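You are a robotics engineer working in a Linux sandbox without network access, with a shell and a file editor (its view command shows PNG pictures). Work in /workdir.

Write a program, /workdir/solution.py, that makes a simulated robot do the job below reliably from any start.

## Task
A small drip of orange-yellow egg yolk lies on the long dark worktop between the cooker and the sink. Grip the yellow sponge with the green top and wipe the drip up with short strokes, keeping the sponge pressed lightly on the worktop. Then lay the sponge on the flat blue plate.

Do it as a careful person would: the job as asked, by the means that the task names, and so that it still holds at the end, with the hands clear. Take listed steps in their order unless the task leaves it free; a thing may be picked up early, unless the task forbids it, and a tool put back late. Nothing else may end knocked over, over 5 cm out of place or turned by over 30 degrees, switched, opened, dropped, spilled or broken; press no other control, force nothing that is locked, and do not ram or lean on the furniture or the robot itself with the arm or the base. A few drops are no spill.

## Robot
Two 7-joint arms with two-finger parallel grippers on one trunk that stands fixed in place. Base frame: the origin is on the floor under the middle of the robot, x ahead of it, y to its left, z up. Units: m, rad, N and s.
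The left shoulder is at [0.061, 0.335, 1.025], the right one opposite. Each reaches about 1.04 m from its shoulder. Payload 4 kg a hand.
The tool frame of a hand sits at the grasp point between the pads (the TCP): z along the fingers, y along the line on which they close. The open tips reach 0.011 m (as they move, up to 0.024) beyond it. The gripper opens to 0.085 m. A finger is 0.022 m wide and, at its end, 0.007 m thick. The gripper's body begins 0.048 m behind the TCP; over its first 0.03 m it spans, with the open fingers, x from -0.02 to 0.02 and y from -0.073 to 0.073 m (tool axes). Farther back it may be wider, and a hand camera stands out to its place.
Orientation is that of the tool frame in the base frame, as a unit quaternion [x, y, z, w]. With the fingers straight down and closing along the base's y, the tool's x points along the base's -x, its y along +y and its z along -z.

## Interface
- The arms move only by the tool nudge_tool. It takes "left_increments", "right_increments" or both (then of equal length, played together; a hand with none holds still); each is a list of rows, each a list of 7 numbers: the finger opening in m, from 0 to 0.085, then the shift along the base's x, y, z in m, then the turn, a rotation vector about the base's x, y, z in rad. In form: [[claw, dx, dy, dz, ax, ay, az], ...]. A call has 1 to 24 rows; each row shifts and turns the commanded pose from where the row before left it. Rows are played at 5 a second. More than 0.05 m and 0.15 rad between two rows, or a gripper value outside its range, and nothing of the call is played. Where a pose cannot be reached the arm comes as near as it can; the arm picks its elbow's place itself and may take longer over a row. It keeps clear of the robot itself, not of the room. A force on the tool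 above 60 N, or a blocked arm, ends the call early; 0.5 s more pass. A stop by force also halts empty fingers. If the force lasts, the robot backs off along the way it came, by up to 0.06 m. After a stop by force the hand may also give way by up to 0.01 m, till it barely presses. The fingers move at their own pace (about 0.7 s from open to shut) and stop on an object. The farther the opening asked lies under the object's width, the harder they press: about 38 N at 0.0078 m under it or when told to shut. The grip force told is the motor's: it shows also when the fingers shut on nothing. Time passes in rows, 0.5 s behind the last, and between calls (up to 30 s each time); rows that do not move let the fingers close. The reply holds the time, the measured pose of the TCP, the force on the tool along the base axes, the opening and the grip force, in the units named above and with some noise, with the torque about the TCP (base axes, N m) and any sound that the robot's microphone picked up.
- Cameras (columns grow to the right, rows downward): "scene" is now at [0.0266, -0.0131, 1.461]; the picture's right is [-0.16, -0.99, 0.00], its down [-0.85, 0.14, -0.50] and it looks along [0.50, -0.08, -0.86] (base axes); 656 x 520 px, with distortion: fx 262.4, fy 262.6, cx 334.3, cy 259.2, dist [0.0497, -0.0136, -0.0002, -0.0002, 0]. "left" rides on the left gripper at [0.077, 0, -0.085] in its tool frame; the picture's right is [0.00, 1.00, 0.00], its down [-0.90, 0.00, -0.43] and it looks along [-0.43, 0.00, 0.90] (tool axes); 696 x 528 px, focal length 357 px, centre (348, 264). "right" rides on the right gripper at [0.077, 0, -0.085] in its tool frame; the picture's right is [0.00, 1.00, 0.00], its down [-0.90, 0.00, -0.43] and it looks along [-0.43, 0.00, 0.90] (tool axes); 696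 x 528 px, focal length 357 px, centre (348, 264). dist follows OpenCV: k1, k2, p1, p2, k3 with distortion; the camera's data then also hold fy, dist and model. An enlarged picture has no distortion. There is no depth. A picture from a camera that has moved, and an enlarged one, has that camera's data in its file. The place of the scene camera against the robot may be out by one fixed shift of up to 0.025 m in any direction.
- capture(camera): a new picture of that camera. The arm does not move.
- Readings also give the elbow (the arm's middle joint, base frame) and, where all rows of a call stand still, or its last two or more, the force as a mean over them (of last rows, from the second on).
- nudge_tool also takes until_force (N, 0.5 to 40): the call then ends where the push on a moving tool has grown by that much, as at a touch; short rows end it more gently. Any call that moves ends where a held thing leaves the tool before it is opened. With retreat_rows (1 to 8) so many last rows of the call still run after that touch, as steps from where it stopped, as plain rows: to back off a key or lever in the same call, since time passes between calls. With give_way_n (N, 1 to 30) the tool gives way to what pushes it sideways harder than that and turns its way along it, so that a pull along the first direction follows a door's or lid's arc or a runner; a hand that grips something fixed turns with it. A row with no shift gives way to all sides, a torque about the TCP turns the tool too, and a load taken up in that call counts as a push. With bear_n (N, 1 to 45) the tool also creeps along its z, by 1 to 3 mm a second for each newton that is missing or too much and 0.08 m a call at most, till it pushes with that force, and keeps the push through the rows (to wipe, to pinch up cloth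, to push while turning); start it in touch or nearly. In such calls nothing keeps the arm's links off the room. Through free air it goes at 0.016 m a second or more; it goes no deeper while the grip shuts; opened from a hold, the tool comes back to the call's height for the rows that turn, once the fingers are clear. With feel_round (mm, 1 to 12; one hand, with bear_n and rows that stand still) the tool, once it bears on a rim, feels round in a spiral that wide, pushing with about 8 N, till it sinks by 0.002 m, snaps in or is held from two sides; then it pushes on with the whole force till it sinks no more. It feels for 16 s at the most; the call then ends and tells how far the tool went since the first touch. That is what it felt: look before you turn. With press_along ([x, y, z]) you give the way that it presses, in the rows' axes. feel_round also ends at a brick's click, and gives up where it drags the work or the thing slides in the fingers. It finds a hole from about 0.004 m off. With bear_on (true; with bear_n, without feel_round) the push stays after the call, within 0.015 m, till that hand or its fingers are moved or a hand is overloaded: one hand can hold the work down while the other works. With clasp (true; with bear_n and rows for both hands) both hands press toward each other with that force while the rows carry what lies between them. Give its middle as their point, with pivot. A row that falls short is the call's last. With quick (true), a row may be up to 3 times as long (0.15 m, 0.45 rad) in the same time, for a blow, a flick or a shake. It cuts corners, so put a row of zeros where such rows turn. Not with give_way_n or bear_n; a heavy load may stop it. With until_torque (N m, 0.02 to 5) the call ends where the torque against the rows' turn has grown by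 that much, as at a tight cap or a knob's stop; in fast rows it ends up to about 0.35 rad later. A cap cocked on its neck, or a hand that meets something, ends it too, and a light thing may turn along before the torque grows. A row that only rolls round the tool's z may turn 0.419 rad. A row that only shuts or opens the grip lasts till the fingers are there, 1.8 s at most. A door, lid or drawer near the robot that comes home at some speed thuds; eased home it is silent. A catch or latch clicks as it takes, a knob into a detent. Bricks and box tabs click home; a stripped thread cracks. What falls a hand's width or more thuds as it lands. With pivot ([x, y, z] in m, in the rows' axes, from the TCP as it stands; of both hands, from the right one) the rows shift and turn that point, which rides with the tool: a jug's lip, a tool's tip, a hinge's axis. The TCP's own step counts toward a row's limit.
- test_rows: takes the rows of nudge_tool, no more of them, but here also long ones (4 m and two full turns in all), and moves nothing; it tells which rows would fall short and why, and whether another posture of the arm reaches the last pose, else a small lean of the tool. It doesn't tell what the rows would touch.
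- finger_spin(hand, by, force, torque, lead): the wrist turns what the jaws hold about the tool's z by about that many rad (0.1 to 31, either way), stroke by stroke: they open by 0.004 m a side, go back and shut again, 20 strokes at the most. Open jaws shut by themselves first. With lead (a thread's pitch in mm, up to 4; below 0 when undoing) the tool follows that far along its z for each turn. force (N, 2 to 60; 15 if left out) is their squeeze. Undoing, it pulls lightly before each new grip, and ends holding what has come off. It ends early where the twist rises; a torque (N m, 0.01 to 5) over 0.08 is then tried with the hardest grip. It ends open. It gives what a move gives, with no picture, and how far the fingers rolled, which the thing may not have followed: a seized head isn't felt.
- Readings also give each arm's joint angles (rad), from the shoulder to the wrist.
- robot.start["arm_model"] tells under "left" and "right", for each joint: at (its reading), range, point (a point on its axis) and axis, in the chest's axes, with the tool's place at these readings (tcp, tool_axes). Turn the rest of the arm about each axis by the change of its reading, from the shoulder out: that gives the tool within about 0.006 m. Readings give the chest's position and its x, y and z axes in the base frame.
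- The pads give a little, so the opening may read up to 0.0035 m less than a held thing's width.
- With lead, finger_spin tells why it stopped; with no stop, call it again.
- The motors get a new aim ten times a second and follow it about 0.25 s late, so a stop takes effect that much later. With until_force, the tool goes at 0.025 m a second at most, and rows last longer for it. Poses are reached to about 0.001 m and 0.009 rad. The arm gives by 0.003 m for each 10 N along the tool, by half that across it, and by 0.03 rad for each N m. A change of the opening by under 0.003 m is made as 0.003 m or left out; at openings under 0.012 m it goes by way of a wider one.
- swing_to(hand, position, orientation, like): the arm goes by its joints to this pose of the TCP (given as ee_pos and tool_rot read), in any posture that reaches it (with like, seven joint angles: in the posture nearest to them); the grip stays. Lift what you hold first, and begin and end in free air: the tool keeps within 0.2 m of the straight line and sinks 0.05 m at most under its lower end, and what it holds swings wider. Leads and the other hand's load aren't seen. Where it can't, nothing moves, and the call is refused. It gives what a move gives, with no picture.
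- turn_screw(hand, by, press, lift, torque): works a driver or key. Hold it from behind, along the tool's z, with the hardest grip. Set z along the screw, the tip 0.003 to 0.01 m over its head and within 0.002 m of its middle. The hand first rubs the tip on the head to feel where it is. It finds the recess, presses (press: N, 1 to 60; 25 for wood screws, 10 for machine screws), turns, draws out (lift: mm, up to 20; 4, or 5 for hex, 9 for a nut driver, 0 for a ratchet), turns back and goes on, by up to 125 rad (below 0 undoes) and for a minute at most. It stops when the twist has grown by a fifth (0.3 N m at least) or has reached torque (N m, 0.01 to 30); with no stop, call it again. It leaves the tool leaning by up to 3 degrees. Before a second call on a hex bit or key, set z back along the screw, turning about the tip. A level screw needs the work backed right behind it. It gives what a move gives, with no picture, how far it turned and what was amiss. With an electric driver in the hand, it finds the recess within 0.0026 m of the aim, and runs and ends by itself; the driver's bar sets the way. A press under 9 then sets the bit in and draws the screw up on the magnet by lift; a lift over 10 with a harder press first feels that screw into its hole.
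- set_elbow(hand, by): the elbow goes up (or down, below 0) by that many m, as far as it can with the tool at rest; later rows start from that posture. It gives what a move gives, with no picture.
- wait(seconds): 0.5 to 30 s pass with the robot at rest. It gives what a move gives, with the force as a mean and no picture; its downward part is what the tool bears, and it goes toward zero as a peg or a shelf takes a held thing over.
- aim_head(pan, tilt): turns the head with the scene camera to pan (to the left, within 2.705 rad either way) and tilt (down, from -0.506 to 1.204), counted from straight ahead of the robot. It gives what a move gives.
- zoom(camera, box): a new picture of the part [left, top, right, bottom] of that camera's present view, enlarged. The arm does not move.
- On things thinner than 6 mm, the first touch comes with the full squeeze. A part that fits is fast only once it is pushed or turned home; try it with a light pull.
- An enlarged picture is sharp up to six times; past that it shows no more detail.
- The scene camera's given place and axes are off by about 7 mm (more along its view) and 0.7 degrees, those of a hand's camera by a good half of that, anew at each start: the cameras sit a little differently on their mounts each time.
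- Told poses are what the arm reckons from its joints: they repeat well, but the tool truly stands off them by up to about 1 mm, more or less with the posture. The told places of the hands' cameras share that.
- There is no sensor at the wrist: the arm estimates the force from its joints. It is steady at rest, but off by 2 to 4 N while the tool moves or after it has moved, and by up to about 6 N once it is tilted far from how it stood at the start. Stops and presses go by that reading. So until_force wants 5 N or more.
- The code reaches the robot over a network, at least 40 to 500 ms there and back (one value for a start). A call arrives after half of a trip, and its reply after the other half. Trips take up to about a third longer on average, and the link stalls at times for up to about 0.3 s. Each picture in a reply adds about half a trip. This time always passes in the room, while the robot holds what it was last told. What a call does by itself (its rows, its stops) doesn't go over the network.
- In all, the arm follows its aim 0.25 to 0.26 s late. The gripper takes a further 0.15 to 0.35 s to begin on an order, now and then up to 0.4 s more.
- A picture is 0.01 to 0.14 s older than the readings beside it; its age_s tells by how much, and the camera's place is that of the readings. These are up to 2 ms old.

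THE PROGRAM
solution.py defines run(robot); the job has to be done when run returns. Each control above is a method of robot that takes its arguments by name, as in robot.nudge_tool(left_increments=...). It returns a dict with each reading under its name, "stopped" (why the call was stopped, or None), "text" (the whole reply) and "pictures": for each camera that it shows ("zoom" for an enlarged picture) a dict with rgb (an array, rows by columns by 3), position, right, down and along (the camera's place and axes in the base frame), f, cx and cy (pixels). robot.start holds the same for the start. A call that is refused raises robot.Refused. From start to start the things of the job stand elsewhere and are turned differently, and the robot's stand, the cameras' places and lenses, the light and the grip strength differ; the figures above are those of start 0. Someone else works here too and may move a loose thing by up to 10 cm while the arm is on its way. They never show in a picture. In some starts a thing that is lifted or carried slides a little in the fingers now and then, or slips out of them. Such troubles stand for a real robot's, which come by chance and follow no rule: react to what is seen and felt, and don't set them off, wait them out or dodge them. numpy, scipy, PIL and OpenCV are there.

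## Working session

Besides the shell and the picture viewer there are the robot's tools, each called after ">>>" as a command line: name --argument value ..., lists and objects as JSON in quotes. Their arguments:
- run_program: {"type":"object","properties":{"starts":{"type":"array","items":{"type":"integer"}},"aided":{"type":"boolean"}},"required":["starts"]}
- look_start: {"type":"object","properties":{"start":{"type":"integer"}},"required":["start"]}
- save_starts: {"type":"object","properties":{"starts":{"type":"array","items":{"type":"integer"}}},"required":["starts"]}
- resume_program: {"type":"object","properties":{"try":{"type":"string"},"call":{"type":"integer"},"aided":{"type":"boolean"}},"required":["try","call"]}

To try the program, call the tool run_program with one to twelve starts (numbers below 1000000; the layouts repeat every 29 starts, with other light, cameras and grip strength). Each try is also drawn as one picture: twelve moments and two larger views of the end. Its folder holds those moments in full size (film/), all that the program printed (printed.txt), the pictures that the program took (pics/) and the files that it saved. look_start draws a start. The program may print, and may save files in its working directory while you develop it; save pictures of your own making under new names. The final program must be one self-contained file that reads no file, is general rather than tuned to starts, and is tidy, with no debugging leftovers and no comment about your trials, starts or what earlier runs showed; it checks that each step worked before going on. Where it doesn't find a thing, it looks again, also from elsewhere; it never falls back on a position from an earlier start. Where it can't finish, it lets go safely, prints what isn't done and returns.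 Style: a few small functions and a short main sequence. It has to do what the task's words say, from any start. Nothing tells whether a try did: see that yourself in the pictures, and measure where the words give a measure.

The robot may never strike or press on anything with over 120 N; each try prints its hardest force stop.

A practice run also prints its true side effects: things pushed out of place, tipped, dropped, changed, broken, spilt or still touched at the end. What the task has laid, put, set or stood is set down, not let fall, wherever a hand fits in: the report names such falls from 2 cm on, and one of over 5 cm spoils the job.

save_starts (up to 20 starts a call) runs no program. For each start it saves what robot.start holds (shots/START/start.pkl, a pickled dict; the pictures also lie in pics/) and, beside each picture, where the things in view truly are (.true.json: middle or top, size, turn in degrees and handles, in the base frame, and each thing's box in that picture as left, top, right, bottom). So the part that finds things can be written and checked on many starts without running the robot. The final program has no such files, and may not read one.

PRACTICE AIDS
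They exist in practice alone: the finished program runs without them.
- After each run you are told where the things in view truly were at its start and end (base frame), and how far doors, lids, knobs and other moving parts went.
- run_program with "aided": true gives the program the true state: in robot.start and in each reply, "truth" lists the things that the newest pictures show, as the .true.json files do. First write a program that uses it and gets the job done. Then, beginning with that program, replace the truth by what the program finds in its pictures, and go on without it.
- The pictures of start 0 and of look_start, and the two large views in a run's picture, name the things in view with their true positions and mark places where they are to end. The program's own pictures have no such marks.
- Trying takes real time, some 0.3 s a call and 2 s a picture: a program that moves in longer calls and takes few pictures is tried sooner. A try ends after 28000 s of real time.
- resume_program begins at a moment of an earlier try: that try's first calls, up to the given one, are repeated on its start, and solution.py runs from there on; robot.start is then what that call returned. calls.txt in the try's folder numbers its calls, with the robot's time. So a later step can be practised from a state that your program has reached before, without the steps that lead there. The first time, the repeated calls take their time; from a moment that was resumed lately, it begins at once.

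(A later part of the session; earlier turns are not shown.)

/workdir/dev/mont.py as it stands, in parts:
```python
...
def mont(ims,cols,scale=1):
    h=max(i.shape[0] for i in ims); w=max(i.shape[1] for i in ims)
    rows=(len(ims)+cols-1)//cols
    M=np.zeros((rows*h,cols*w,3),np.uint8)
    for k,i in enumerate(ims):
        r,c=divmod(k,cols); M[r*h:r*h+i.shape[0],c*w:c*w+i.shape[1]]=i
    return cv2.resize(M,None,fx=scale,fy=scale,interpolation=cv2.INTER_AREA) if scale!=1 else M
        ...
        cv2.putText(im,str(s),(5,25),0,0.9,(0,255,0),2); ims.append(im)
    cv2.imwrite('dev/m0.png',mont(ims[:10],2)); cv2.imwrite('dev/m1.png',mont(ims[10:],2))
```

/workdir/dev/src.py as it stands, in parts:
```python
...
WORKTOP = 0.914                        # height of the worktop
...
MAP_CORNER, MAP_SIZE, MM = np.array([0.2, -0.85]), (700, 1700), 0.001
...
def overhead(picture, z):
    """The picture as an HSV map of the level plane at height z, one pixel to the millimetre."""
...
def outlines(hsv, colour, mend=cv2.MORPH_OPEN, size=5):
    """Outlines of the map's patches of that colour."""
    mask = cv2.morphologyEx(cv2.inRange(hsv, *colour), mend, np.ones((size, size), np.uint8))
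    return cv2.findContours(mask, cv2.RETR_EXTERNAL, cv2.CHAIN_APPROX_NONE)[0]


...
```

>>> run_program --starts '[1,2,10,18]'

```text
start 1: the program ran to its end; ended at 313 s after 161 calls; force stops 0; side effects: none; picture: runs/005_start1/film.png
truly, at the start (base frame, m): sponge middle [0.657, -0.3, 0.93]; side plate middle [0.603, 0.292, 0.924], turned -179.0 degrees; drawer cabinet top drawer middle [0.698, 0.249, 0.782], slid to 0.0 (shut 0.0, open 0.4); bread slice middle [0.837, 0.067, 0.938]
truly, at the end (base frame, m): sponge middle [0.601, 0.293, 0.936]; side plate middle [0.603, 0.292, 0.924], turned -179.0 degrees; front right burner knob middle [0.6, 0.618, 0.901], turned to 0.0 degrees (shut 0.0, open 300.0); rear right burner knob middle [0.6, 0.707, 0.901], turned to 0.0 degrees (shut 0.0, open 300.0); oven dial middle [0.589, 0.815, 0.899], turned to 0.0 degrees (shut 0.0, open 280.0)
truly, parts that move: drawer cabinet top drawer slides from 0 (shut) to 400 (open) mm: 0 at the start, 0 to 0 on the way, 0 at the end; front right burner knob turns from 0 (shut) to 300 (open) degrees: 0 at the start, 0 to 0 on the way, 0 at the end; rear right burner knob turns from 0 (shut) to 300 (open) degrees: 0 at the start, 0 to 0 on the way, 0 at the end; oven dial turns from 0 (shut) to 280 (open) degrees: 0 at the start, 0 to 0 on the way, 0 at the end; wide cabinet drawer slides from 0 (shut) to 400 (open) mm: 0 at the start, 0 to 0 on the way, 0 at the end; dial turns from 0 (shut) to 355 (open) degrees: 0 at the start, 0 to 0 on the way, 0 at the end; cane syrup bottle flip lid turns from 0 (shut) to 150 (open) degrees: -0 at the start, -0 to -0 on the way, -0 at the end; drawer cabinet middle drawer slides from 0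 (shut) to 400 (open) mm: 0 at the start, 0 to 0 on the way, 0 at the end
w0.0488 g5.8 j[0.5, 0.9, -0.7, 1.1, 1.1, 1.1, -1.3] 
  268.9 l scrub<wipe_up p[0.6175, -0.108, 0.9484] F[-3.8, -0.2, 1.5] w0.0488 g5.1 j[0.5, 0.9, -0.7, 1.1, 1.1, 1.1, -1.3] 
  273.5 l scrub<wipe_up p[0.6177, -0.0938, 0.9479] F[-2.8, 0.0, 2.3] w0.0488 g5.3 j[0.5, 0.9, -0.7, 1.2, 1.1, 1.1, -1.3] 
  278.2 l scrub<wipe_up p[0.6177, -0.1225, 0.9477] F[-5.0, 2.2, 2.1] w0.0488 g6.1 j[0.6, 0.9, -0.7, 1.1, 1.1, 1.2, -1.3] 
  282.8 l scrub<wipe_up p[0.6177, -0.1083, 0.9475] F[-5.2, 2.6, 4.5] w0.0488 g5.8 j[0.5, 0.9, -0.7, 1.1, 1.1, 1.1, -1.3] 
  284.2 l go<rise<scrub<wipe_up p[0.6194, -0.108, 0.9896] F[-2.1, 1.3, -2.4] w0.048 g4.2 j[0.5, 0.9, -0.7, 1.0, 1.0, 1.2, -1.3] 
  286.7 l go<look_beside<wipe_up p[0.5851, 0.0058, 0.9909] F[-0.4, 0.3, -1.9] w0.048 g4.5 j[0.3, 0.6, -0.7, 1.5, 1.0, 1.0, -1.3] 
         capture {'camera': 'left'} look<look_beside<wipe_up
  290.2 l go<look_beside<wipe_up p[0.5247, -0.1047, 0.9915] F[0.5, 1.0, -0.3] w0.048 g4.6 j[0.6, 0.7, -0.7, 1.3, 1.0, 1.2, -1.5] 
         capture {'camera': 'left'} look<look_beside<wipe_up
  295.6 l go<lay_on_plate p[0.6084, 0.3083, 0.9912] F[-0.4, 1.3, -1.6] w0.048 g4.0 j[-0.6, 0.5, -1.0, 1.8, 0.8, 0.7, -0.7] 
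         capture {'camera': 'left'} look<lay_on_plate
  298.3 l go<lay_on_plate p[0.5917, 0.2935, 0.9913] F[0.5, 1.0, -0.9] w0.048 g4.3 j[-0.6, 0.4, -1.0, 1.9, 0.8, 0.6, -0.7] 
         capture {'camera': 'left'} look<lay_on_plate
  300.1 l go<touch_down<lay_on_plate p[0.5924, 0.2938, 0.9906] F[0.4, 0.4, -0.5] w0.048 g4.2 j[-0.6, 0.4, -1.0, 1.8, 0.8, 0.6, -0.7] 
  301.3 l go<touch_down<lay_on_plate p[0.5919, 0.2934, 0.9754] F[0.6, 0.2, 0.5] w0.048 g4.5 j[-0.6, 0.5, -0.9, 1.9, 0.8, 0.6, -0.8] 
  303.8 l lower<touch_down<lay_on_plate p[0.5924, 0.2931, 0.9568] F[-1.5, 0.4, 1.5] w0.0484 g5.4 j[-0.5, 0.5, -0.9, 1.9, 0.9, 0.5, -0.8] stopped in row 7 (left hand): the force on the tool changed by as much as w
  305.7 l grip<lay_on_plate p[0.5924, 0.2932, 0.9565] F[-0.5, -0.3, 0.7] w0.0852 g0.1 j[-0.5, 0.5, -0.9, 1.9, 0.9, 0.5, -0.8] 
  307.1 l go<rise<lay_on_plate p[0.5919, 0.2933, 1.0017] F[0.0, 0.2, -1.4] w0.0852 g0.0 j[-0.6, 0.4, -1.0, 1.8, 0.8, 0.6, -0.7] 
  308.6 l go<lay_on_plate p[0.5522, 0.2949, 1.0554] F[-1.2, 2.3, -0.9] w0.0852 g0.1 j[-0.9, 0.3, -1.2, 1.8, 0.6, 0.7, -0.5] 
         capture {'camera': 'left'} look<lay_on_plate
  312.8 l go<park p[0.4005, 0.5513, 1.1258] F[-0.2, 1.2, -1.8] w0.0852 g0.2 j[-2.2, 0.4, -2.0, 1.8, 0.6, 1.0, -0.5] 
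Done: the drip is wiped up and the sponge lies on the plate.

start 2: the program ran to its end; ended at 86 s after 41 calls; force stops 0; side effects: none; picture: runs/005_start2/film.png
truly, at the start (base frame, m): sponge middle [0.423, -0.085, 0.93]; side plate middle [0.46, 0.141, 0.924], turned -180.0 degrees; bread slice middle [0.738, -0.066, 0.938]; egg middle [0.712, -0.288, 0.94], turned 101.0 degrees
truly, at the end (base frame, m): sponge middle [0.46, 0.14, 0.936]; side plate middle [0.46, 0.141, 0.924], turned -180.0 degrees; front right burner knob middle [0.5, 0.618, 0.901], turned to 0.0 degrees (shut 0.0, open 300.0); rear right burner knob middle [0.5, 0.707, 0.901], turned to 0.0 degrees (shut 0.0, open 300.0); mug middle [0.72, -0.55, 0.961], turned -120.0 degrees; wide cabinet drawer middle [0.595, -0.453, 0.781], slid to 0.0 (shut 0.0, open 0.4); mug middle [0.75, -0.67, 0.961], turned -145.0 degrees; dinner plate middle [0.765, 0.38, 0.926], turned -90.0 degrees; egg middle [0.712, -0.288, 0.94], turned 101.0 degrees
truly, parts that move: wide cabinet drawer slides from 0 (shut) to 400 (open) mm: 0 at the start, 0 to 0 on the way, 0 at the end; front right burner knob turns from 0 (shut) to 300 (open) degrees: 0 at the start, 0 to 0 on the way, 0 at the end; rear right burner knob turns from 0 (shut) to 300 (open) degrees: 0 at the start, 0 to 0 on the way, 0 at the end; drawer cabinet top drawer slides from 0 (shut) to 400 (open) mm: 0 at the start, 0 to 0 on the way, 0 at the end; cane syrup bottle flip lid turns from 0 (shut) to 150 (open) degrees: -0 at the start, -0 to -0 on the way, -0 at the end; drawer cabinet middle drawer slides from 0 (shut) to 400 (open) mm: 0 at the start, 0 to 0 on the way, 0 at the end
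 j[1.1, 0.4, 0.6, 1.9, 0.1, 0.4, -0.6] stopped in row 9 (right hand): the force on the tool changed by as much as 
   45.3 r scrub<wipe_up p[0.5257, -0.1011, 0.9468] F[-5.2, 0.0, 4.2] w0.0492 g5.6 j[1.1, 0.4, 0.6, 1.9, 0.1, 0.4, -0.6] 
   49.6 r scrub<wipe_up p[0.5261, -0.1009, 0.9465] F[-5.3, -0.3, 5.2] w0.0492 g5.8 j[1.1, 0.4, 0.6, 1.9, 0.1, 0.4, -0.7] 
   54.0 r scrub<wipe_up p[0.5259, -0.0871, 0.9463] F[-3.1, 0.7, 5.1] w0.0492 g5.7 j[1.1, 0.4, 0.6, 1.9, 0.1, 0.4, -0.7] 
   58.3 r scrub<wipe_up p[0.5267, -0.1147, 0.9465] F[-2.8, 0.1, 5.3] w0.0492 g6.0 j[1.0, 0.4, 0.6, 2.0, 0.1, 0.4, -0.6] 
   62.6 r scrub<wipe_up p[0.5264, -0.1013, 0.9462] F[-3.9, 0.5, 5.9] w0.0492 g5.8 j[1.1, 0.4, 0.6, 1.9, 0.1, 0.4, -0.6] 
   63.7 r go<rise<scrub<wipe_up p[0.5272, -0.1015, 0.9899] F[-0.3, -1.6, -0.6] w0.0484 g4.4 j[1.1, 0.3, 0.6, 1.9, 0.1, 0.6, -0.6] 
   65.2 r go<look_beside<wipe_up p[0.4934, -0.2101, 0.991] F[-1.9, 1.7, 0.1] w0.0484 g4.1 j[1.0, 0.1, 0.7, 2.1, 0.2, 0.5, -0.5] 
         capture {'camera': 'right'} look<look_beside<wipe_up
   67.5 r go<look_beside<wipe_up p[0.4325, -0.0996, 0.9912] F[-1.4, -0.6, -0.1] w0.0484 g4.3 j[1.4, 0.2, 0.7, 2.1, 0.4, 0.6, -1.1] 
         capture {'camera': 'right'} look<look_beside<wipe_up
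   70.4 r go<lay_on_plate p[0.455, 0.1404, 0.9905] F[-1.6, -1.1, 1.3] w0.0484 g4.0 j[0.9, 0.4, 0.1, 1.6, -0.0, 0.6, 0.0] 
         capture {'camera': 'right'} look<lay_on_plate
   71.7 r go<touch_down<lay_on_plate p[0.4563, 0.1379, 0.991] F[-2.3, -0.2, 1.3] w0.0484 g4.2 j[0.9, 0.4, 0.0, 1.6, -0.1, 0.6, 0.1] 
   72.8 r go<touch_down<lay_on_plate p[0.4583, 0.1375, 0.9765] F[-1.9, -1.3, -0.3] w0.0484 g3.8 j[0.9, 0.5, 0.0, 1.6, -0.1, 0.5, 0.1] 
   75.3 r lower<touch_down<lay_on_plate p[0.4588, 0.138, 0.9556] F[-1.0, -1.4, 3.0] w0.0488 g5.3 j[0.9, 0.5, 0.0, 1.7, -0.1, 0.5, 0.1] stopped in row 9 (right hand): the force on the tool changed by as much as 
   77.2 r grip<lay_on_plate p[0.4584, 0.1376, 0.9551] F[-2.1, 0.0, 0.3] w0.0852 g0.1 j[0.9, 0.5, 0.0, 1.7, -0.1, 0.5, 0.1] 
   78.4 r go<rise<lay_on_plate p[0.4579, 0.1373, 1.0012] F[-1.1, 0.4, -2.1] w0.0852 g0.0 j[0.9, 0.4, 0.0, 1.6, -0.1, 0.6, 0.1] 
   79.7 r go<lay_on_plate p[0.4319, 0.1076, 1.0553] F[-0.8, 1.4, -0.9] w0.0852 g0.0 j[0.9, 0.3, 0.0, 1.6, -0.0, 0.7, 0.1] 
         capture {'camera': 'right'} look<lay_on_plate
   85.4 r go<park p[0.4006, -0.55, 1.1274] F[-1.2, -0.8, -0.5] w0.0852 g0.1 j[0.4, -0.3, 0.8, 1.9, 0.3, 0.9, -0.3] 
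Done: the drip is wiped up and the sponge lies on the plate.

start 10: the program ran to its end; ended at 326 s after 177 calls; force stops 0; side effects: none; picture: runs/005_start10/film.png
truly, at the start (base frame, m): sponge middle [0.615, -0.219, 0.93]; side plate middle [0.585, 0.365, 0.924], turned -85.0 degrees
truly, at the end (base frame, m): sponge middle [0.638, -0.045, 0.93]; side plate middle [0.585, 0.365, 0.924], turned -85.0 degrees; front right burner knob middle [0.6, 0.668, 0.901], turned to 0.0 degrees (shut 0.0, open 300.0); rear right burner knob middle [0.6, 0.757, 0.901], turned to 0.0 degrees (shut 0.0, open 300.0); oven dial middle [0.589, 0.865, 0.899], turned to 0.0 degrees (shut 0.0, open 280.0)
truly, parts that move: front right burner knob turns from 0 (shut) to 300 (open) degrees: 0 at the start, 0 to 0 on the way, 0 at the end; rear right burner knob turns from 0 (shut) to 300 (open) degrees: 0 at the start, 0 to 0 on the way, 0 at the end; oven dial turns from 0 (shut) to 280 (open) degrees: 0 at the start, 0 to 0 on the way, 0 at the end; wide cabinet drawer slides from 0 (shut) to 400 (open) mm: 0 at the start, 0 to 0 on the way, 0 at the end; cane syrup bottle flip lid turns from 0 (shut) to 150 (open) degrees: -0 at the start, -0 to -0 on the way, -0 at the end; dial turns from 0 (shut) to 355 (open) degrees: 0 at the start, 0 to 0 on the way, 0 at the end; drawer cabinet top drawer slides from 0 (shut) to 400 (open) mm: 0 at the start, 0 to 0 on the way, 0 at the end; drawer cabinet middle drawer slides from 0 (shut) to 400 (open) mm: 0 at the start, 0 to 0 on the way, 0 at the end
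, 0.5503, 1.1256] F[-2.0, -0.2, 2.1] w0.0853 g0.0 j[0.5, -0.3, 0.8, 1.9, 0.4, 1.0, -0.4] 
         capture {'camera': 'scene'} views<survey
  292.5 l go<pick_up p[0.6313, -0.0398, 1.0548] F[-0.9, -1.2, 0.0] w0.0853 g0.0 j[0.8, 0.6, 0.2, 1.1, 0.2, 1.0, -0.8] 
         capture {'camera': 'left'} look<pick_up
  298.1 l lower<pick_up p[0.6307, -0.0403, 0.961] F[1.1, -0.5, 0.7] w0.0853 g0.2 j[0.9, 0.7, 0.2, 1.3, 0.3, 0.8, -0.9] 
  299.5 l lower<pick_up p[0.6309, -0.0394, 0.9457] F[-0.5, 0.0, 1.9] w0.0853 g0.0 j[0.9, 0.7, 0.2, 1.3, 0.3, 0.8, -0.9] 
         capture {'camera': 'left'} look<pick_up
  301.5 l grip<pick_up p[0.6306, -0.0401, 0.9486] F[-1.2, 0.2, 3.0] w0.0489 g5.3 j[0.9, 0.7, 0.2, 1.3, 0.3, 0.8, -0.9] 
  302.5 l go<rise<pick_up p[0.6308, -0.0392, 0.9886] F[-1.3, -1.2, 1.4] w0.0483 g4.3 j[0.8, 0.7, 0.2, 1.2, 0.3, 0.9, -0.8] 
         capture {'camera': 'left'} look<pick_up
  304.2 l go<look_beside<wipe_up p[0.5894, 0.0646, 0.9916] F[-1.4, -0.2, 1.2] w0.0483 g4.2 j[0.8, 0.4, 0.2, 1.6, 0.3, 0.7, -0.8] 
         capture {'camera': 'left'} look<look_beside<wipe_up
  306.0 l go<look_beside<wipe_up p[0.5305, -0.0454, 0.9907] F[-0.2, 0.5, -0.2] w0.0483 g4.1 j[1.0, 0.5, 0.3, 1.5, 0.3, 0.8, -1.0] 
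         capture {'camera': 'left'} look<look_beside<wipe_up
  309.8 l go<lay_on_plate p[0.609, 0.3722, 0.9901] F[-1.2, 0.8, 0.9] w0.0483 g4.0 j[-0.0, 0.3, 0.1, 1.8, -0.1, 0.5, 0.1] 
         capture {'camera': 'left'} look<lay_on_plate
Taking the job up again: the plate is not where it was
  313.4 l go<touch_down<let_go p[0.6303, -0.0447, 0.9919] F[0.3, 0.6, -0.1] w0.0483 g4.4 j[0.9, 0.7, 0.3, 1.2, 0.2, 0.9, -0.8] 
  314.2 l go<touch_down<let_go p[0.6288, -0.0448, 0.9762] F[0.3, -0.6, 0.7] w0.0483 g4.4 j[0.9, 0.7, 0.3, 1.2, 0.2, 0.8, -0.8] 
  316.8 l lower<touch_down<let_go p[0.6292, -0.0456, 0.9502] F[-2.1, -1.0, 2.7] w0.0483 g5.6 j[0.9, 0.7, 0.3, 1.3, 0.2, 0.8, -0.9] stopped in row 10 (left hand): the force on the tool changed by as much as 
  318.6 l grip<let_go p[0.629, -0.0452, 0.9493] F[-1.3, -1.1, 1.2] w0.0853 g0.1 j[0.9, 0.7, 0.3, 1.3, 0.2, 0.8, -0.9] 
  319.6 l go<rise<park<let_go p[0.6283, -0.0447, 1.001] F[0.0, -0.6, 0.8] w0.0853 g0.0 j[0.9, 0.7, 0.2, 1.2, 0.2, 0.9, -0.8] 
  321.0 l go<park<let_go p[0.5896, -0.0455, 1.0562] F[-1.9, -1.9, 2.8] w0.0853 g0.0 j[0.9, 0.6, 0.3, 1.2, 0.2, 1.0, -0.8] 
  325.8 l go<park<let_go p[0.4005, 0.5509, 1.1257] F[-0.1, 0.1, 2.2] w0.0853 g0.1 j[0.6, -0.3, 0.9, 1.9, 0.4, 1.0, -0.4] 
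Not done: laying the sponge on the plate.

start 18: the program ran to its end; ended at 243 s after 187 calls; force stops 0; side effects: sponge was laid on the spill, not wiped over it; picture: runs/005_start18/film.png
truly, at the start (base frame, m): sponge middle [0.634, -0.195, 0.93]; side plate middle [0.603, 0.144, 0.924], turned 6.0 degrees
truly, at the end (base frame, m): sponge middle [0.677, -0.079, 0.93]; side plate middle [0.603, 0.144, 0.924], turned 6.0 degrees; front right burner knob middle [0.6, 0.668, 0.901], turned to 0.0 degrees (shut 0.0, open 300.0); rear right burner knob middle [0.6, 0.757, 0.901], turned to 0.0 degrees (shut 0.0, open 300.0)
truly, parts that move: front right burner knob turns from 0 (shut) to 300 (open) degrees: 0 at the start, 0 to 0 on the way, 0 at the end; rear right burner knob turns from 0 (shut) to 300 (open) degrees: 0 at the start, 0 to 0 on the way, 0 at the end; oven dial turns from 0 (shut) to 280 (open) degrees: 0 at the start, 0 to 0 on the way, 0 at the end; wide cabinet drawer slides from 0 (shut) to 400 (open) mm: 0 at the start, 0 to 0 on the way, 0 at the end; dial turns from 0 (shut) to 355 (open) degrees: 0 at the start, 0 to 0 on the way, 0 at the end; drawer cabinet top drawer slides from 0 (shut) to 400 (open) mm: 0 at the start, 0 to 0 on the way, 0 at the end; cane syrup bottle flip lid turns from 0 (shut) to 150 (open) degrees: -0 at the start, -0 to -0 on the way, -0 at the end
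survey p[0.4796, 0.4007, 1.1267] F[0.6, -0.9, -0.9] w0.0851 g0.0 j[-0.2, -0.1, 0.1, 1.8, -0.2, 0.9, 0.3] 
         capture {'camera': 'left'} look<views<survey
  205.0 l go<views<survey p[0.5202, 0.149, 1.1256] F[-2.3, -0.1, 0.8] w0.0851 g0.1 j[0.2, 0.1, -0.4, 1.6, 0.4, 1.0, -0.7] 
         capture {'camera': 'left'} look<views<survey
  207.9 l go<views<survey p[0.5006, -0.0792, 1.1264] F[-1.3, 0.6, -0.1] w0.0851 g0.1 j[0.7, 0.5, -0.4, 1.1, 0.7, 1.3, -1.2] 
         capture {'camera': 'left'} look<views<survey
  213.1 l go<park<views<survey p[0.3998, 0.5499, 1.127] F[-0.6, -0.7, 0.4] w0.0851 g0.0 j[0.0, -0.2, 0.5, 1.9, 0.2, 0.9, -0.1] 
Taking the job up again: cannot see the drip
         capture {'camera': 'scene'} views<survey
         aim_head {'pan': 0.45, 'tilt': 0.9} views<survey
         capture {'camera': 'scene'} views<survey
         aim_head {'pan': -0.45, 'tilt': 0.9} views<survey
         capture {'camera': 'scene'} views<survey
         aim_head {'pan': 0.0, 'tilt': 0.9} views<survey
         capture {'camera': 'scene'} views<survey
  219.8 r go<views<survey p[0.4807, -0.3992, 1.1265] F[-1.9, -1.0, -1.2] w0.0848 g0.0 j[0.4, -0.1, 0.5, 1.8, -0.0, 0.9, 0.2] 
         capture {'camera': 'right'} look<views<survey
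  222.2 r go<views<survey p[0.5196, -0.1499, 1.1252] F[-0.8, -1.9, 0.3] w0.0848 g0.1 j[0.6, 0.1, 0.1, 1.6, 0.3, 1.0, -0.6] 
         capture {'camera': 'right'} look<views<survey
  224.5 r go<views<survey p[0.5003, 0.0798, 1.1265] F[-1.1, 0.5, -1.6] w0.0848 g0.1 j[1.0, 0.5, 0.0, 1.1, 0.4, 1.3, -1.0] 
         capture {'camera': 'right'} look<views<survey
  229.8 r go<park<views<survey p[0.3988, -0.5506, 1.1265] F[-2.7, 0.6, 1.9] w0.0848 g0.0 j[0.6, -0.3, 0.9, 1.9, 0.4, 1.0, -0.4] 
  232.3 l go<views<survey p[0.4792, 0.3996, 1.1255] F[-0.5, -0.1, 2.0] w0.0851 g0.1 j[0.2, -0.1, 0.4, 1.8, -0.1, 0.9, 0.2] 
         capture {'camera': 'left'} look<views<survey
  234.8 l go<views<survey p[0.5197, 0.1495, 1.1263] F[-0.4, -0.8, 0.2] w0.0851 g0.1 j[0.5, 0.1, -0.0, 1.6, 0.3, 1.0, -0.7] 
         capture {'camera': 'left'} look<views<survey
  237.0 l go<views<survey p[0.5, -0.0791, 1.1263] F[-0.8, 1.2, 0.3] w0.0851 g0.0 j[0.9, 0.5, -0.1, 1.1, 0.5, 1.3, -1.1] 
         capture {'camera': 'left'} look<views<survey
  242.8 l go<park<views<survey p[0.4006, 0.5495, 1.1261] F[-1.6, -0.2, 1.2] w0.0851 g0.1 j[0.4, -0.2, 0.8, 1.9, 0.3, 0.9, -0.3] 
Taking the job up again: cannot see the drip
Not done: wiping up the drip and laying the sponge on the plate.
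```

```bash
cd /workdir; echo; echo S18; sed 's/ j\[[^]]*\]//' runs/005_start18/printed.txt | grep -v "capture" | head -22 | cut -c1-170; for s in 1 10; do echo S$s; grep -n "Taking\|While\|TEXT" runs/005_start$s/printed.txt | cut -c1-200; done; ls runs/005_start18/pics | grep png | head -14 | xargs;  ls runs/005_start1/pics | grep png | xargs; ls runs/005_start10/pics | grep png | xargs
```

```text
S18
    5.5 r go<park<let_go p[0.3814, -0.4574, 1.1444] F[-1.5, 1.4, -0.2] w0.0851 g0.0 
    7.7 r go<park<let_go p[0.4, -0.5498, 1.1275] F[-2.9, 1.2, -0.9] w0.0851 g0.0 
   13.1 l go<park<let_go p[0.3896, 0.4394, 1.1416] F[-0.2, -0.1, 0.7] w0.0851 g0.1 
   15.2 l go<park<let_go p[0.3995, 0.5499, 1.1249] F[-1.1, -0.3, 0.0] w0.0851 g0.1 
   18.9 r go<pick_up p[0.5988, -0.1665, 1.0552] F[-3.0, 0.1, 0.8] w0.0851 g0.1 
   20.3 r go<pick_up p[0.6249, -0.1962, 0.991] F[-1.0, 0.7, 1.3] w0.0851 g0.0 
   23.4 r lower<pick_up p[0.6256, -0.1955, 0.9463] F[-0.5, 0.9, 1.3] w0.0851 g0.0 
   25.4 r grip<pick_up p[0.6256, -0.1951, 0.9493] F[-2.5, -0.5, 2.9] w0.0492 g5.2 
   26.4 r go<rise<pick_up p[0.6251, -0.1958, 0.9882] F[-2.3, -0.6, -1.3] w0.0488 g3.8 
   27.8 r go<look_beside<locate_drip p[0.5683, -0.1149, 0.9913] F[0.1, -2.2, -0.8] w0.0528 g2.8 
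   29.3 r go<look_beside<locate_drip p[0.5273, -0.0248, 0.9911] F[-1.9, -1.2, -0.9] w0.0479 g4.5 
Taking the job up again: the drip does not show from close by
   30.1 r go<touch_down<let_go p[0.5276, -0.0246, 0.9907] F[-2.7, -0.7, -0.7] w0.0479 g4.1 
   31.0 r go<touch_down<let_go p[0.5272, -0.0251, 0.9767] F[-2.6, 1.1, 1.7] w0.0479 g3.9 
   33.7 r lower<touch_down<let_go p[0.5273, -0.0243, 0.9485] F[-2.1, -0.5, 1.1] w0.0485 g4.9 stopped in row 10 (right hand): the force on the tool changed by as much as
   35.5 r grip<let_go p[0.5271, -0.0251, 0.947] F[-2.4, 0.7, -0.3] w0.0851 g0.0 
   36.4 r go<rise<park<let_go p[0.5268, -0.025, 1.0015] F[-1.0, 0.1, -0.7] w0.0851 g0.0 
   37.6 r go<park<let_go p[0.4865, -0.0249, 1.0557] F[0.0, -1.5, 0.2] w0.0851 g0.1 
   41.7 r go<park<let_go p[0.4011, -0.5512, 1.126] F[-2.2, 1.6, 0.0] w0.0851 g0.0 
         aim_head {'pan': 0.45, 'tilt': 0.9} views<survey
         aim_head {'pan': -0.45, 'tilt': 0.9} views<survey
         aim_head {'pan': 0.0, 'tilt': 0.9} views<survey
S1
19:Taking the job up again: the drip does not show from close by
50:Taking the job up again: the drip does not show from close by
81:Taking the job up again: the drip does not show from close by
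119:Taking the job up again: the drip does not show from close by
S10
34:Taking the job up again: the plate is not where it was
59:Taking the job up again: the plate is not where it was
82:Taking the job up again: the plate is not where it was
105:Taking the job up again: the plate is not where it was
129:Taking the job up again: the plate is not where it was
154:Taking the job up again: the plate is not where it was
158:While setting the sponge down: the sponge touched nothing on the way down
178:Taking the job up again: the plate is not where it was
000_left.png 000_right.png 000_scene.png 007_scene.png 009_right.png 012_right.png 014_right.png 018_right.png 020_right.png 022_right.png 033_scene.png 035_scene.png 037_scene.png 039_scene.png
000_left.png 000_right.png 000_scene.png 007_scene.png 009_right.png 012_right.png 015_right.png 018_right.png 021_right.png 023_right.png 034_scene.png 036_scene.png 038_scene.png 040_scene.png 042_right.png 047_left.png 049_left.png 052_left.png 055_left.png 058_left.png 060_left.png 071_scene.png 073_scene.png 075_scene.png 077_scene.png 079_right.png 083_left.png 086_left.png 088_left.png 092_left.png 094_left.png 096_left.png 106_scene.png 108_scene.png 110_scene.png 112_scene.png 114_right.png 116_right.png 119_right.png 122_left.png 126_left.png 129_left.png 131_left.png 134_left.png 137_left.png 139_left.png 148_scene.png 150_left.png 152_left.png 155_left.png 158_left.png 160_left.png 162_left.png 175_left.png 178_left.png 180_left.png 182_left.png 190_left.png
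000_left.png 000_right.png 000_scene.png 005_scene.png 009_left.png 011_left.png 014_left.png 017_left.png 020_left.png 022_left.png 037_left.png 039_left.png 042_left.png 052_scene.png 055_left.png 058_left.png 061_left.png 064_left.png 066_left.png 069_left.png 071_left.png 081_scene.png 083_left.png 087_left.png 090_left.png 092_left.png 095_left.png 097_left.png 107_scene.png 109_left.png 113_left.png 116_left.png 118_left.png 120_left.png 123_left.png 132_scene.png 134_left.png 136_left.png 139_left.png 142_left.png 144_left.png 146_left.png 148_left.png 158_scene.png 160_left.png 163_left.png 166_left.png 169_left.png 171_left.png 173_left.png 175_left.png 184_scene.png 186_left.png 189_left.png 192_left.png 195_left.png 197_left.png 199_left.png
```

```bash
cd /workdir; cat > dev/pm.py <<'E'
import sys,glob,cv2,os
from mont import mont
# pm.py cols scale run/name ...
cols,sc=int(sys.argv[1]),float(sys.argv[2]); ims=[]
for a in sys.argv[3:]:
    run,ns=a.split('/')
    for n in ns.split(','):
      for f in sorted(glob.glob(f'runs/{run}/pics/{n}*.png')):
        im=cv2.imread(f); s=696/im.shape[1]; im=cv2.resize(im,None,fx=s,fy=s)[:528]
        cv2.putText(im,run.split('start')[1]+'/'+os.path.basename(f)[:-4],(5,25),0,0.9,(0,255,0),2); ims.append(im)
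cv2.imwrite('dev/m0.png',mont(ims,cols,sc))
E
python3 dev/pm.py 3 0.62 005_start18/018,020,022 005_start1/021,023,162 005_start10/020,042,199
```

```text
(no output)
```

View /workdir/dev/m0.png

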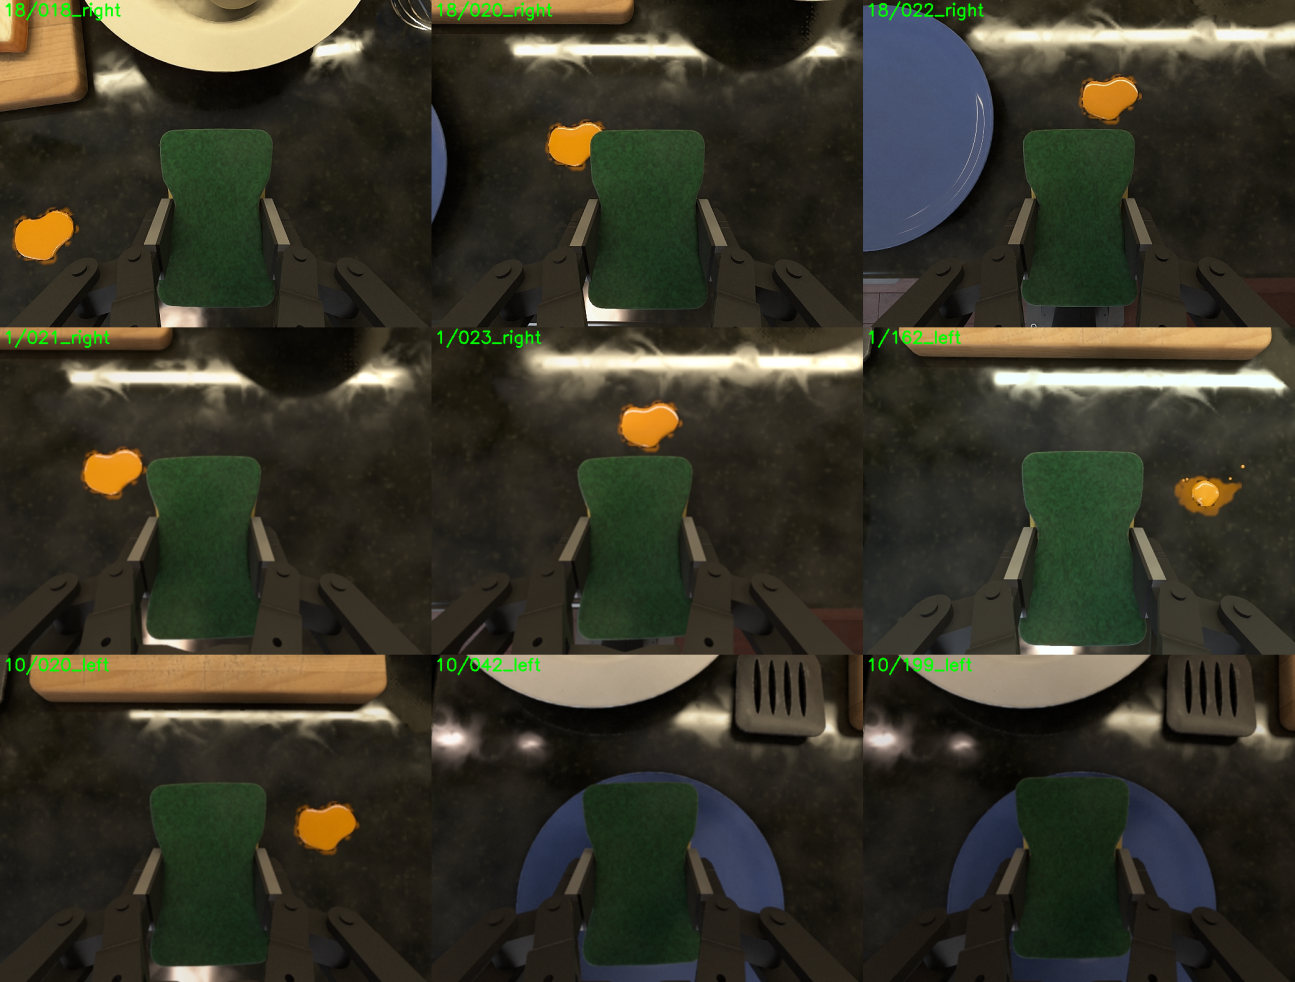

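```bash
cd /workdir; python3 - <<'E'
import cv2,sys
sys.path.insert(0,'dev')
from mont import mont
ims=[]
for f in ['005_start18/pics/007_scene','005_start18/pics/033_scene','005_start18/pics/039_scene','005_start1/pics/034_scene','005_start1/pics/071_scene','005_start1/pics/106_scene']:
    im=cv2.imread(f'runs/{f}.png')[150:350,180:500]; im=cv2.resize(im,None,fx=1.4,fy=1.4); cv2.putText(im,f[4:].replace('pics/',''),(5,20),0,0.6,(0,255,0),2); ims.append(im)
cv2.imwrite('dev/m0.png',mont(ims,3))
E
grep -n "pick_up\|Taking" runs/005_start18/printed.txt | grep -v capture| cut -c1-120 | head; echo; sed 's/ j\[[^]]*\]//' runs/005_start1/printed.txt | grep  "grip<\|Taking" | cut -c1-120; echo; sed -n 150,159p runs/005_start10/printed.txt | cut -c1-150;  grep -c . runs/005_start10/printed.txt; sed 's/ j\[[^]]*\]//' runs/005_start10/printed.txt | grep  "scrub" | cut -c1-120
```

```text
6:   18.9 r go<pick_up p[0.5988, -0.1665, 1.0552] F[-3.0, 0.1, 0.8] w0.0851 g0.1 j[0.3, 0.3, -0.3, 1.6, 0.5, 0.9, -0.9] 
8:   20.3 r go<pick_up p[0.6249, -0.1962, 0.991] F[-1.0, 0.7, 1.3] w0.0851 g0.0 j[0.2, 0.4, -0.2, 1.7, 0.5, 0.7, -0.9] 
10:   23.4 r lower<pick_up p[0.6256, -0.1955, 0.9463] F[-0.5, 0.9, 1.3] w0.0851 g0.0 j[0.2, 0.5, -0.2, 1.7, 0.6, 0.6, -1
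12:   25.4 r grip<pick_up p[0.6256, -0.1951, 0.9493] F[-2.5, -0.5, 2.9] w0.0492 g5.2 j[0.3, 0.5, -0.1, 1.7, 0.6, 0.6, -1
13:   26.4 r go<rise<pick_up p[0.6251, -0.1958, 0.9882] F[-2.3, -0.6, -1.3] w0.0488 g3.8 j[0.2, 0.4, -0.2, 1.7, 0.6, 0.7
19:Taking the job up again: the drip does not show from close by
37:   54.7 r go<pick_up p[0.5008, 0.0007, 1.0548] F[-2.8, -0.9, -0.3] w0.0851 g0.1 j[0.7, 0.4, -0.3, 1.5, 0.6, 1.0, -1.2
39:   56.0 r go<pick_up p[0.5264, -0.0249, 0.9917] F[-2.5, 1.0, 0.3] w0.0851 g0.0 j[0.6, 0.4, -0.3, 1.7, 0.7, 0.8, -1.2]
41:   59.0 r lower<pick_up p[0.5272, -0.0246, 0.9463] F[-0.8, 0.4, 0.2] w0.0851 g0.1 j[0.6, 0.5, -0.2, 1.8, 0.8, 0.7, -1
43:   60.8 r grip<pick_up p[0.527, -0.0245, 0.9478] F[-1.5, -0.6, 0.6] w0.0495 g5.5 j[0.6, 0.5, -0.2, 1.8, 0.8, 0.7, -1.

   31.1 r grip<pick_up p[0.6636, -0.2983, 0.9485] F[-1.1, 1.6, 5.1] w0.0488 g5.9 
Taking the job up again: the drip does not show from close by
   47.4 r grip<let_go p[0.5358, -0.0921, 0.9486] F[0.5, -0.3, -0.2] w0.0852 g0.1 
   84.4 l grip<pick_up p[0.5285, -0.0926, 0.9484] F[-1.3, -0.6, 2.3] w0.0488 g5.8 
Taking the job up again: the drip does not show from close by
   99.6 l grip<let_go p[0.5325, -0.0984, 0.9463] F[-0.1, 0.5, -0.9] w0.0852 g0.0 
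  138.3 l grip<pick_up p[0.5335, -0.0991, 0.9477] F[0.6, 0.1, 1.2] w0.0488 g5.8 
Taking the job up again: the drip does not show from close by
  153.4 l grip<let_go p[0.6719, -0.0988, 0.9508] F[0.1, -1.8, 1.1] w0.0852 g0.0 
  207.6 l grip<pick_up p[0.6722, -0.0988, 0.9477] F[-1.3, 0.6, 1.8] w0.0488 g5.3 
Taking the job up again: the drip does not show from close by
  223.7 l grip<let_go p[0.6599, 0.1056, 0.9471] F[-0.5, 0.8, -1.5] w0.0852 g0.0 
  247.4 l grip<pick_up p[0.6594, 0.1041, 0.9487] F[-0.7, 1.2, 2.2] w0.0488 g5.5 
  305.7 l grip<lay_on_plate p[0.5924, 0.2932, 0.9565] F[-0.5, -0.3, 0.7] w0.0852 g0.1 

  265.3 l go<look_beside<wipe_up p[0.5302, -0.0456, 0.9911] F[-1.0, -0.7, 0.8] w0.0483 g4.5 j[1.0, 0.5, 0.1, 1.5, 0.4, 0.8, -1.1] 
         capture {'camera': 'left'} look<look_beside<wipe_up
  269.1 l go<lay_on_plate p[0.6101, 0.3732, 0.991] F[0.2, -0.4, 1.3] w0.0483 g4.9 j[-0.1, 0.3, -0.0, 1.8, 0.0, 0.5, 0.0] 
         capture {'camera': 'left'} look<lay_on_plate
Taking the job up again: the plate is not where it was
  273.5 l go<touch_down<let_go p[0.6294, -0.0447, 0.9909] F[-0.5, -0.3, 2.3] w0.0483 g4.4 j[0.8, 0.7, 0.2, 1.2, 0.3, 0.9, -0.9] 
  275.1 l go<touch_down<let_go p[0.6295, -0.0466, 0.9758] F[-1.5, -2.4, 1.9] w0.0483 g4.5 j[0.8, 0.7, 0.2, 1.2, 0.3, 0.8, -0.9] 
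  277.5 l lower<touch_down<let_go p[0.6296, -0.0469, 0.9446] F[-2.4, -2.2, 6.2] w0.0489 g6.5 j[0.8, 0.7, 0.2, 1.3, 0.3, 0.8, -0.9] 
While setting the sponge down: the sponge touched nothing on the way down
  280.2 l grip<let_go p[0.6294, -0.0468, 0.9467] F[-2.5, -2.0, -0.1] w0.0853 g0.1 j[0.8, 0.7, 0.2, 1.3, 0.3, 0.8, -0.9] 
186
   33.8 l go<touch_down<scrub<wipe_up p[0.6251, -0.0498, 0.9914] F[0.8, -0.1, 1.4] w0.0483 g4.8 
   34.6 l go<touch_down<scrub<wipe_up p[0.6243, -0.0489, 0.9758] F[-0.1, -1.4, 0.9] w0.0483 g4.7 
   37.2 l lower<touch_down<scrub<wipe_up p[0.6241, -0.049, 0.9482] F[-0.9, 0.4, 2.5] w0.0483 g5.7 stopped in row 9 (left
   41.4 l scrub<wipe_up p[0.6225, -0.0498, 0.9469] F[-3.9, -0.7, 6.4] w0.0489 g5.8 
   45.6 l scrub<wipe_up p[0.6226, -0.0494, 0.9474] F[-2.7, -2.7, 4.6] w0.0489 g5.8 
   49.8 l scrub<wipe_up p[0.6226, -0.0355, 0.9468] F[-2.7, -2.8, 6.0] w0.0489 g5.7 
   54.0 l scrub<wipe_up p[0.6227, -0.063, 0.947] F[-2.7, 0.0, 5.3] w0.0489 g5.2 
   58.3 l scrub<wipe_up p[0.6232, -0.0493, 0.9474] F[-3.6, 0.3, 4.8] w0.0489 g5.4 
   59.3 l go<rise<scrub<wipe_up p[0.6237, -0.0489, 0.9883] F[-0.9, 0.6, 1.2] w0.0483 g4.2 
```

View /workdir/dev/m0.png

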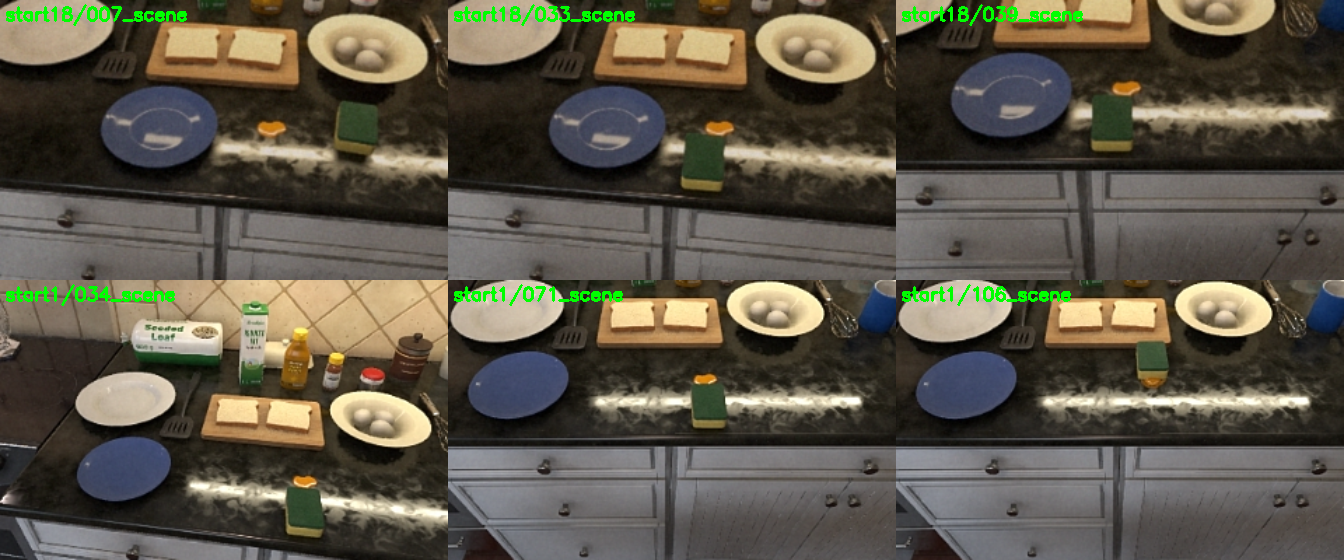

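```bash
cd /workdir; grep "grip<let_go" runs/005_start18/printed.txt | cut -c1-70; cat > dev/lib.py <<'E'
import json,cv2,numpy as np,pickle,os,glob
def load(f):
    p={k:(np.array(v) if isinstance(v,list) else v) for k,v in json.load(open(f[:-4]+'.json')).items()}
    p['rgb']=cv2.imread(f)[:,:,::-1].copy(); return p
def truth(s):
    d={}
    for k in (s%29,s%29+29,s%29+2900):
        for c in('scene','left','right'):
            f=f'shots/{k}/pics/000_{c}.true.json'
            if os.path.exists(f): d.update({x['name']:x for x in json.load(open(f))['things']})
    return d
DRIP={0:(.532,-.052),1:(.634,-.103),2:(.532,-.101),3:(.530,-.101),4:(.63,-.052),5:(.582,-.002),6:(.634,-.052),7:(.532,-.001),8:(.58,-.101),9:(.632,-.054),10:(.632,-.052),11:(.53,-.05),12:(.581,0),13:(.581,-.051),14:(.58,-.048),15:(.581,-.053),16:(.582,-.051),17:(.581,-.002),18:(.631,-.049),19:(.634,-.053)}
def allpics():
    for f in sorted(glob.glob('shots/*/pics/*.png')): yield int(f.split('/')[1]),f
    for f in sorted(glob.glob('runs/*/pics/*.png')):
        if '/000_' not in f and 'zoom' not in f: yield int(f.split('/')[1].split('start')[1]),f
E
cat > dev/t2.py <<'E'
from lib import *
from src import *
Y=[];B=[];F=[]
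for s,f in allpics():
    if not f.startswith('shots') : continue
    p=load(f); h=overhead(p,WORKTOP); d=(np.array(DRIP[s%29])-MAP_CORNER)/MM
    for o in outlines(h,((8,95,90),(24,255,255)),cv2.MORPH_CLOSE,5):
        (x,y),r=cv2.minEnclosingCircle(o)
        if r<12: continue
        m=cv2.drawContours(np.zeros(h.shape[:2],'u1'),[o],0,255,-1)&cv2.inRange(h,(8,95,90),(24,255,255))
        q=np.median(h[m>0],axis=0); e=np.hypot(x-d[0],y-d[1])
        if e<40 and r<40: Y.append([*q,r])
        elif r>100 and np.hypot(x-d[0]-200,y-d[1]-100)<90: B.append([*q,r])
        elif r<40 and q[1]>150 and q[2]>150: F.append((f,int(x-d[0]),int(y-d[1]),int(r),q))
for n,v in(('yolk',Y),('board',B)): print(n,len(v)); print(np.percentile(v,[0,2,10,50,90,100],axis=0).T.round())
print(len(F)); [print(x) for x in F[:14]]
E
python3 dev/t2.py
```

```text
   35.5 r grip<let_go p[0.5271, -0.0251, 0.947] F[-2.4, 0.7, -0.3] w0.
   71.2 r grip<let_go p[0.6629, -0.0809, 0.9494] F[-3.1, 0.6, -1.5] w0
  106.3 r grip<let_go p[0.6647, -0.0782, 0.9476] F[-3.1, 0.7, 1.7] w0.
  140.4 r grip<let_go p[0.6639, -0.0795, 0.9636] F[-0.8, -0.9, -0.1] w
  177.2 r grip<let_go p[0.6674, -0.0791, 0.9477] F[-2.6, 0.3, 0.4] w0.
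yolk 157
[[ 15.  16.  17.  17.  18.  24.]
 [138. 146. 156. 171. 196. 215.]
 [117. 150. 193. 218. 246. 254.]
 [ 13.  13.  21.  29.  31.  37.]]
board 148
[[ 15.  15.  16.  16.  17.  18.]
 [121. 129. 133. 138. 143. 148.]
 [150. 160. 168. 186. 211. 240.]
 [104. 112. 124. 167. 183. 198.]]
3
('shots/11/pics/000_right.png', 137, 237, 28, array([ 14., 153., 189.]))
('shots/15/pics/000_right.png', -27, -319, 38, array([ 21., 151., 157.]))
('shots/2911/pics/000_left.png', 138, -28, 30, array([ 15., 151., 203.]))
```

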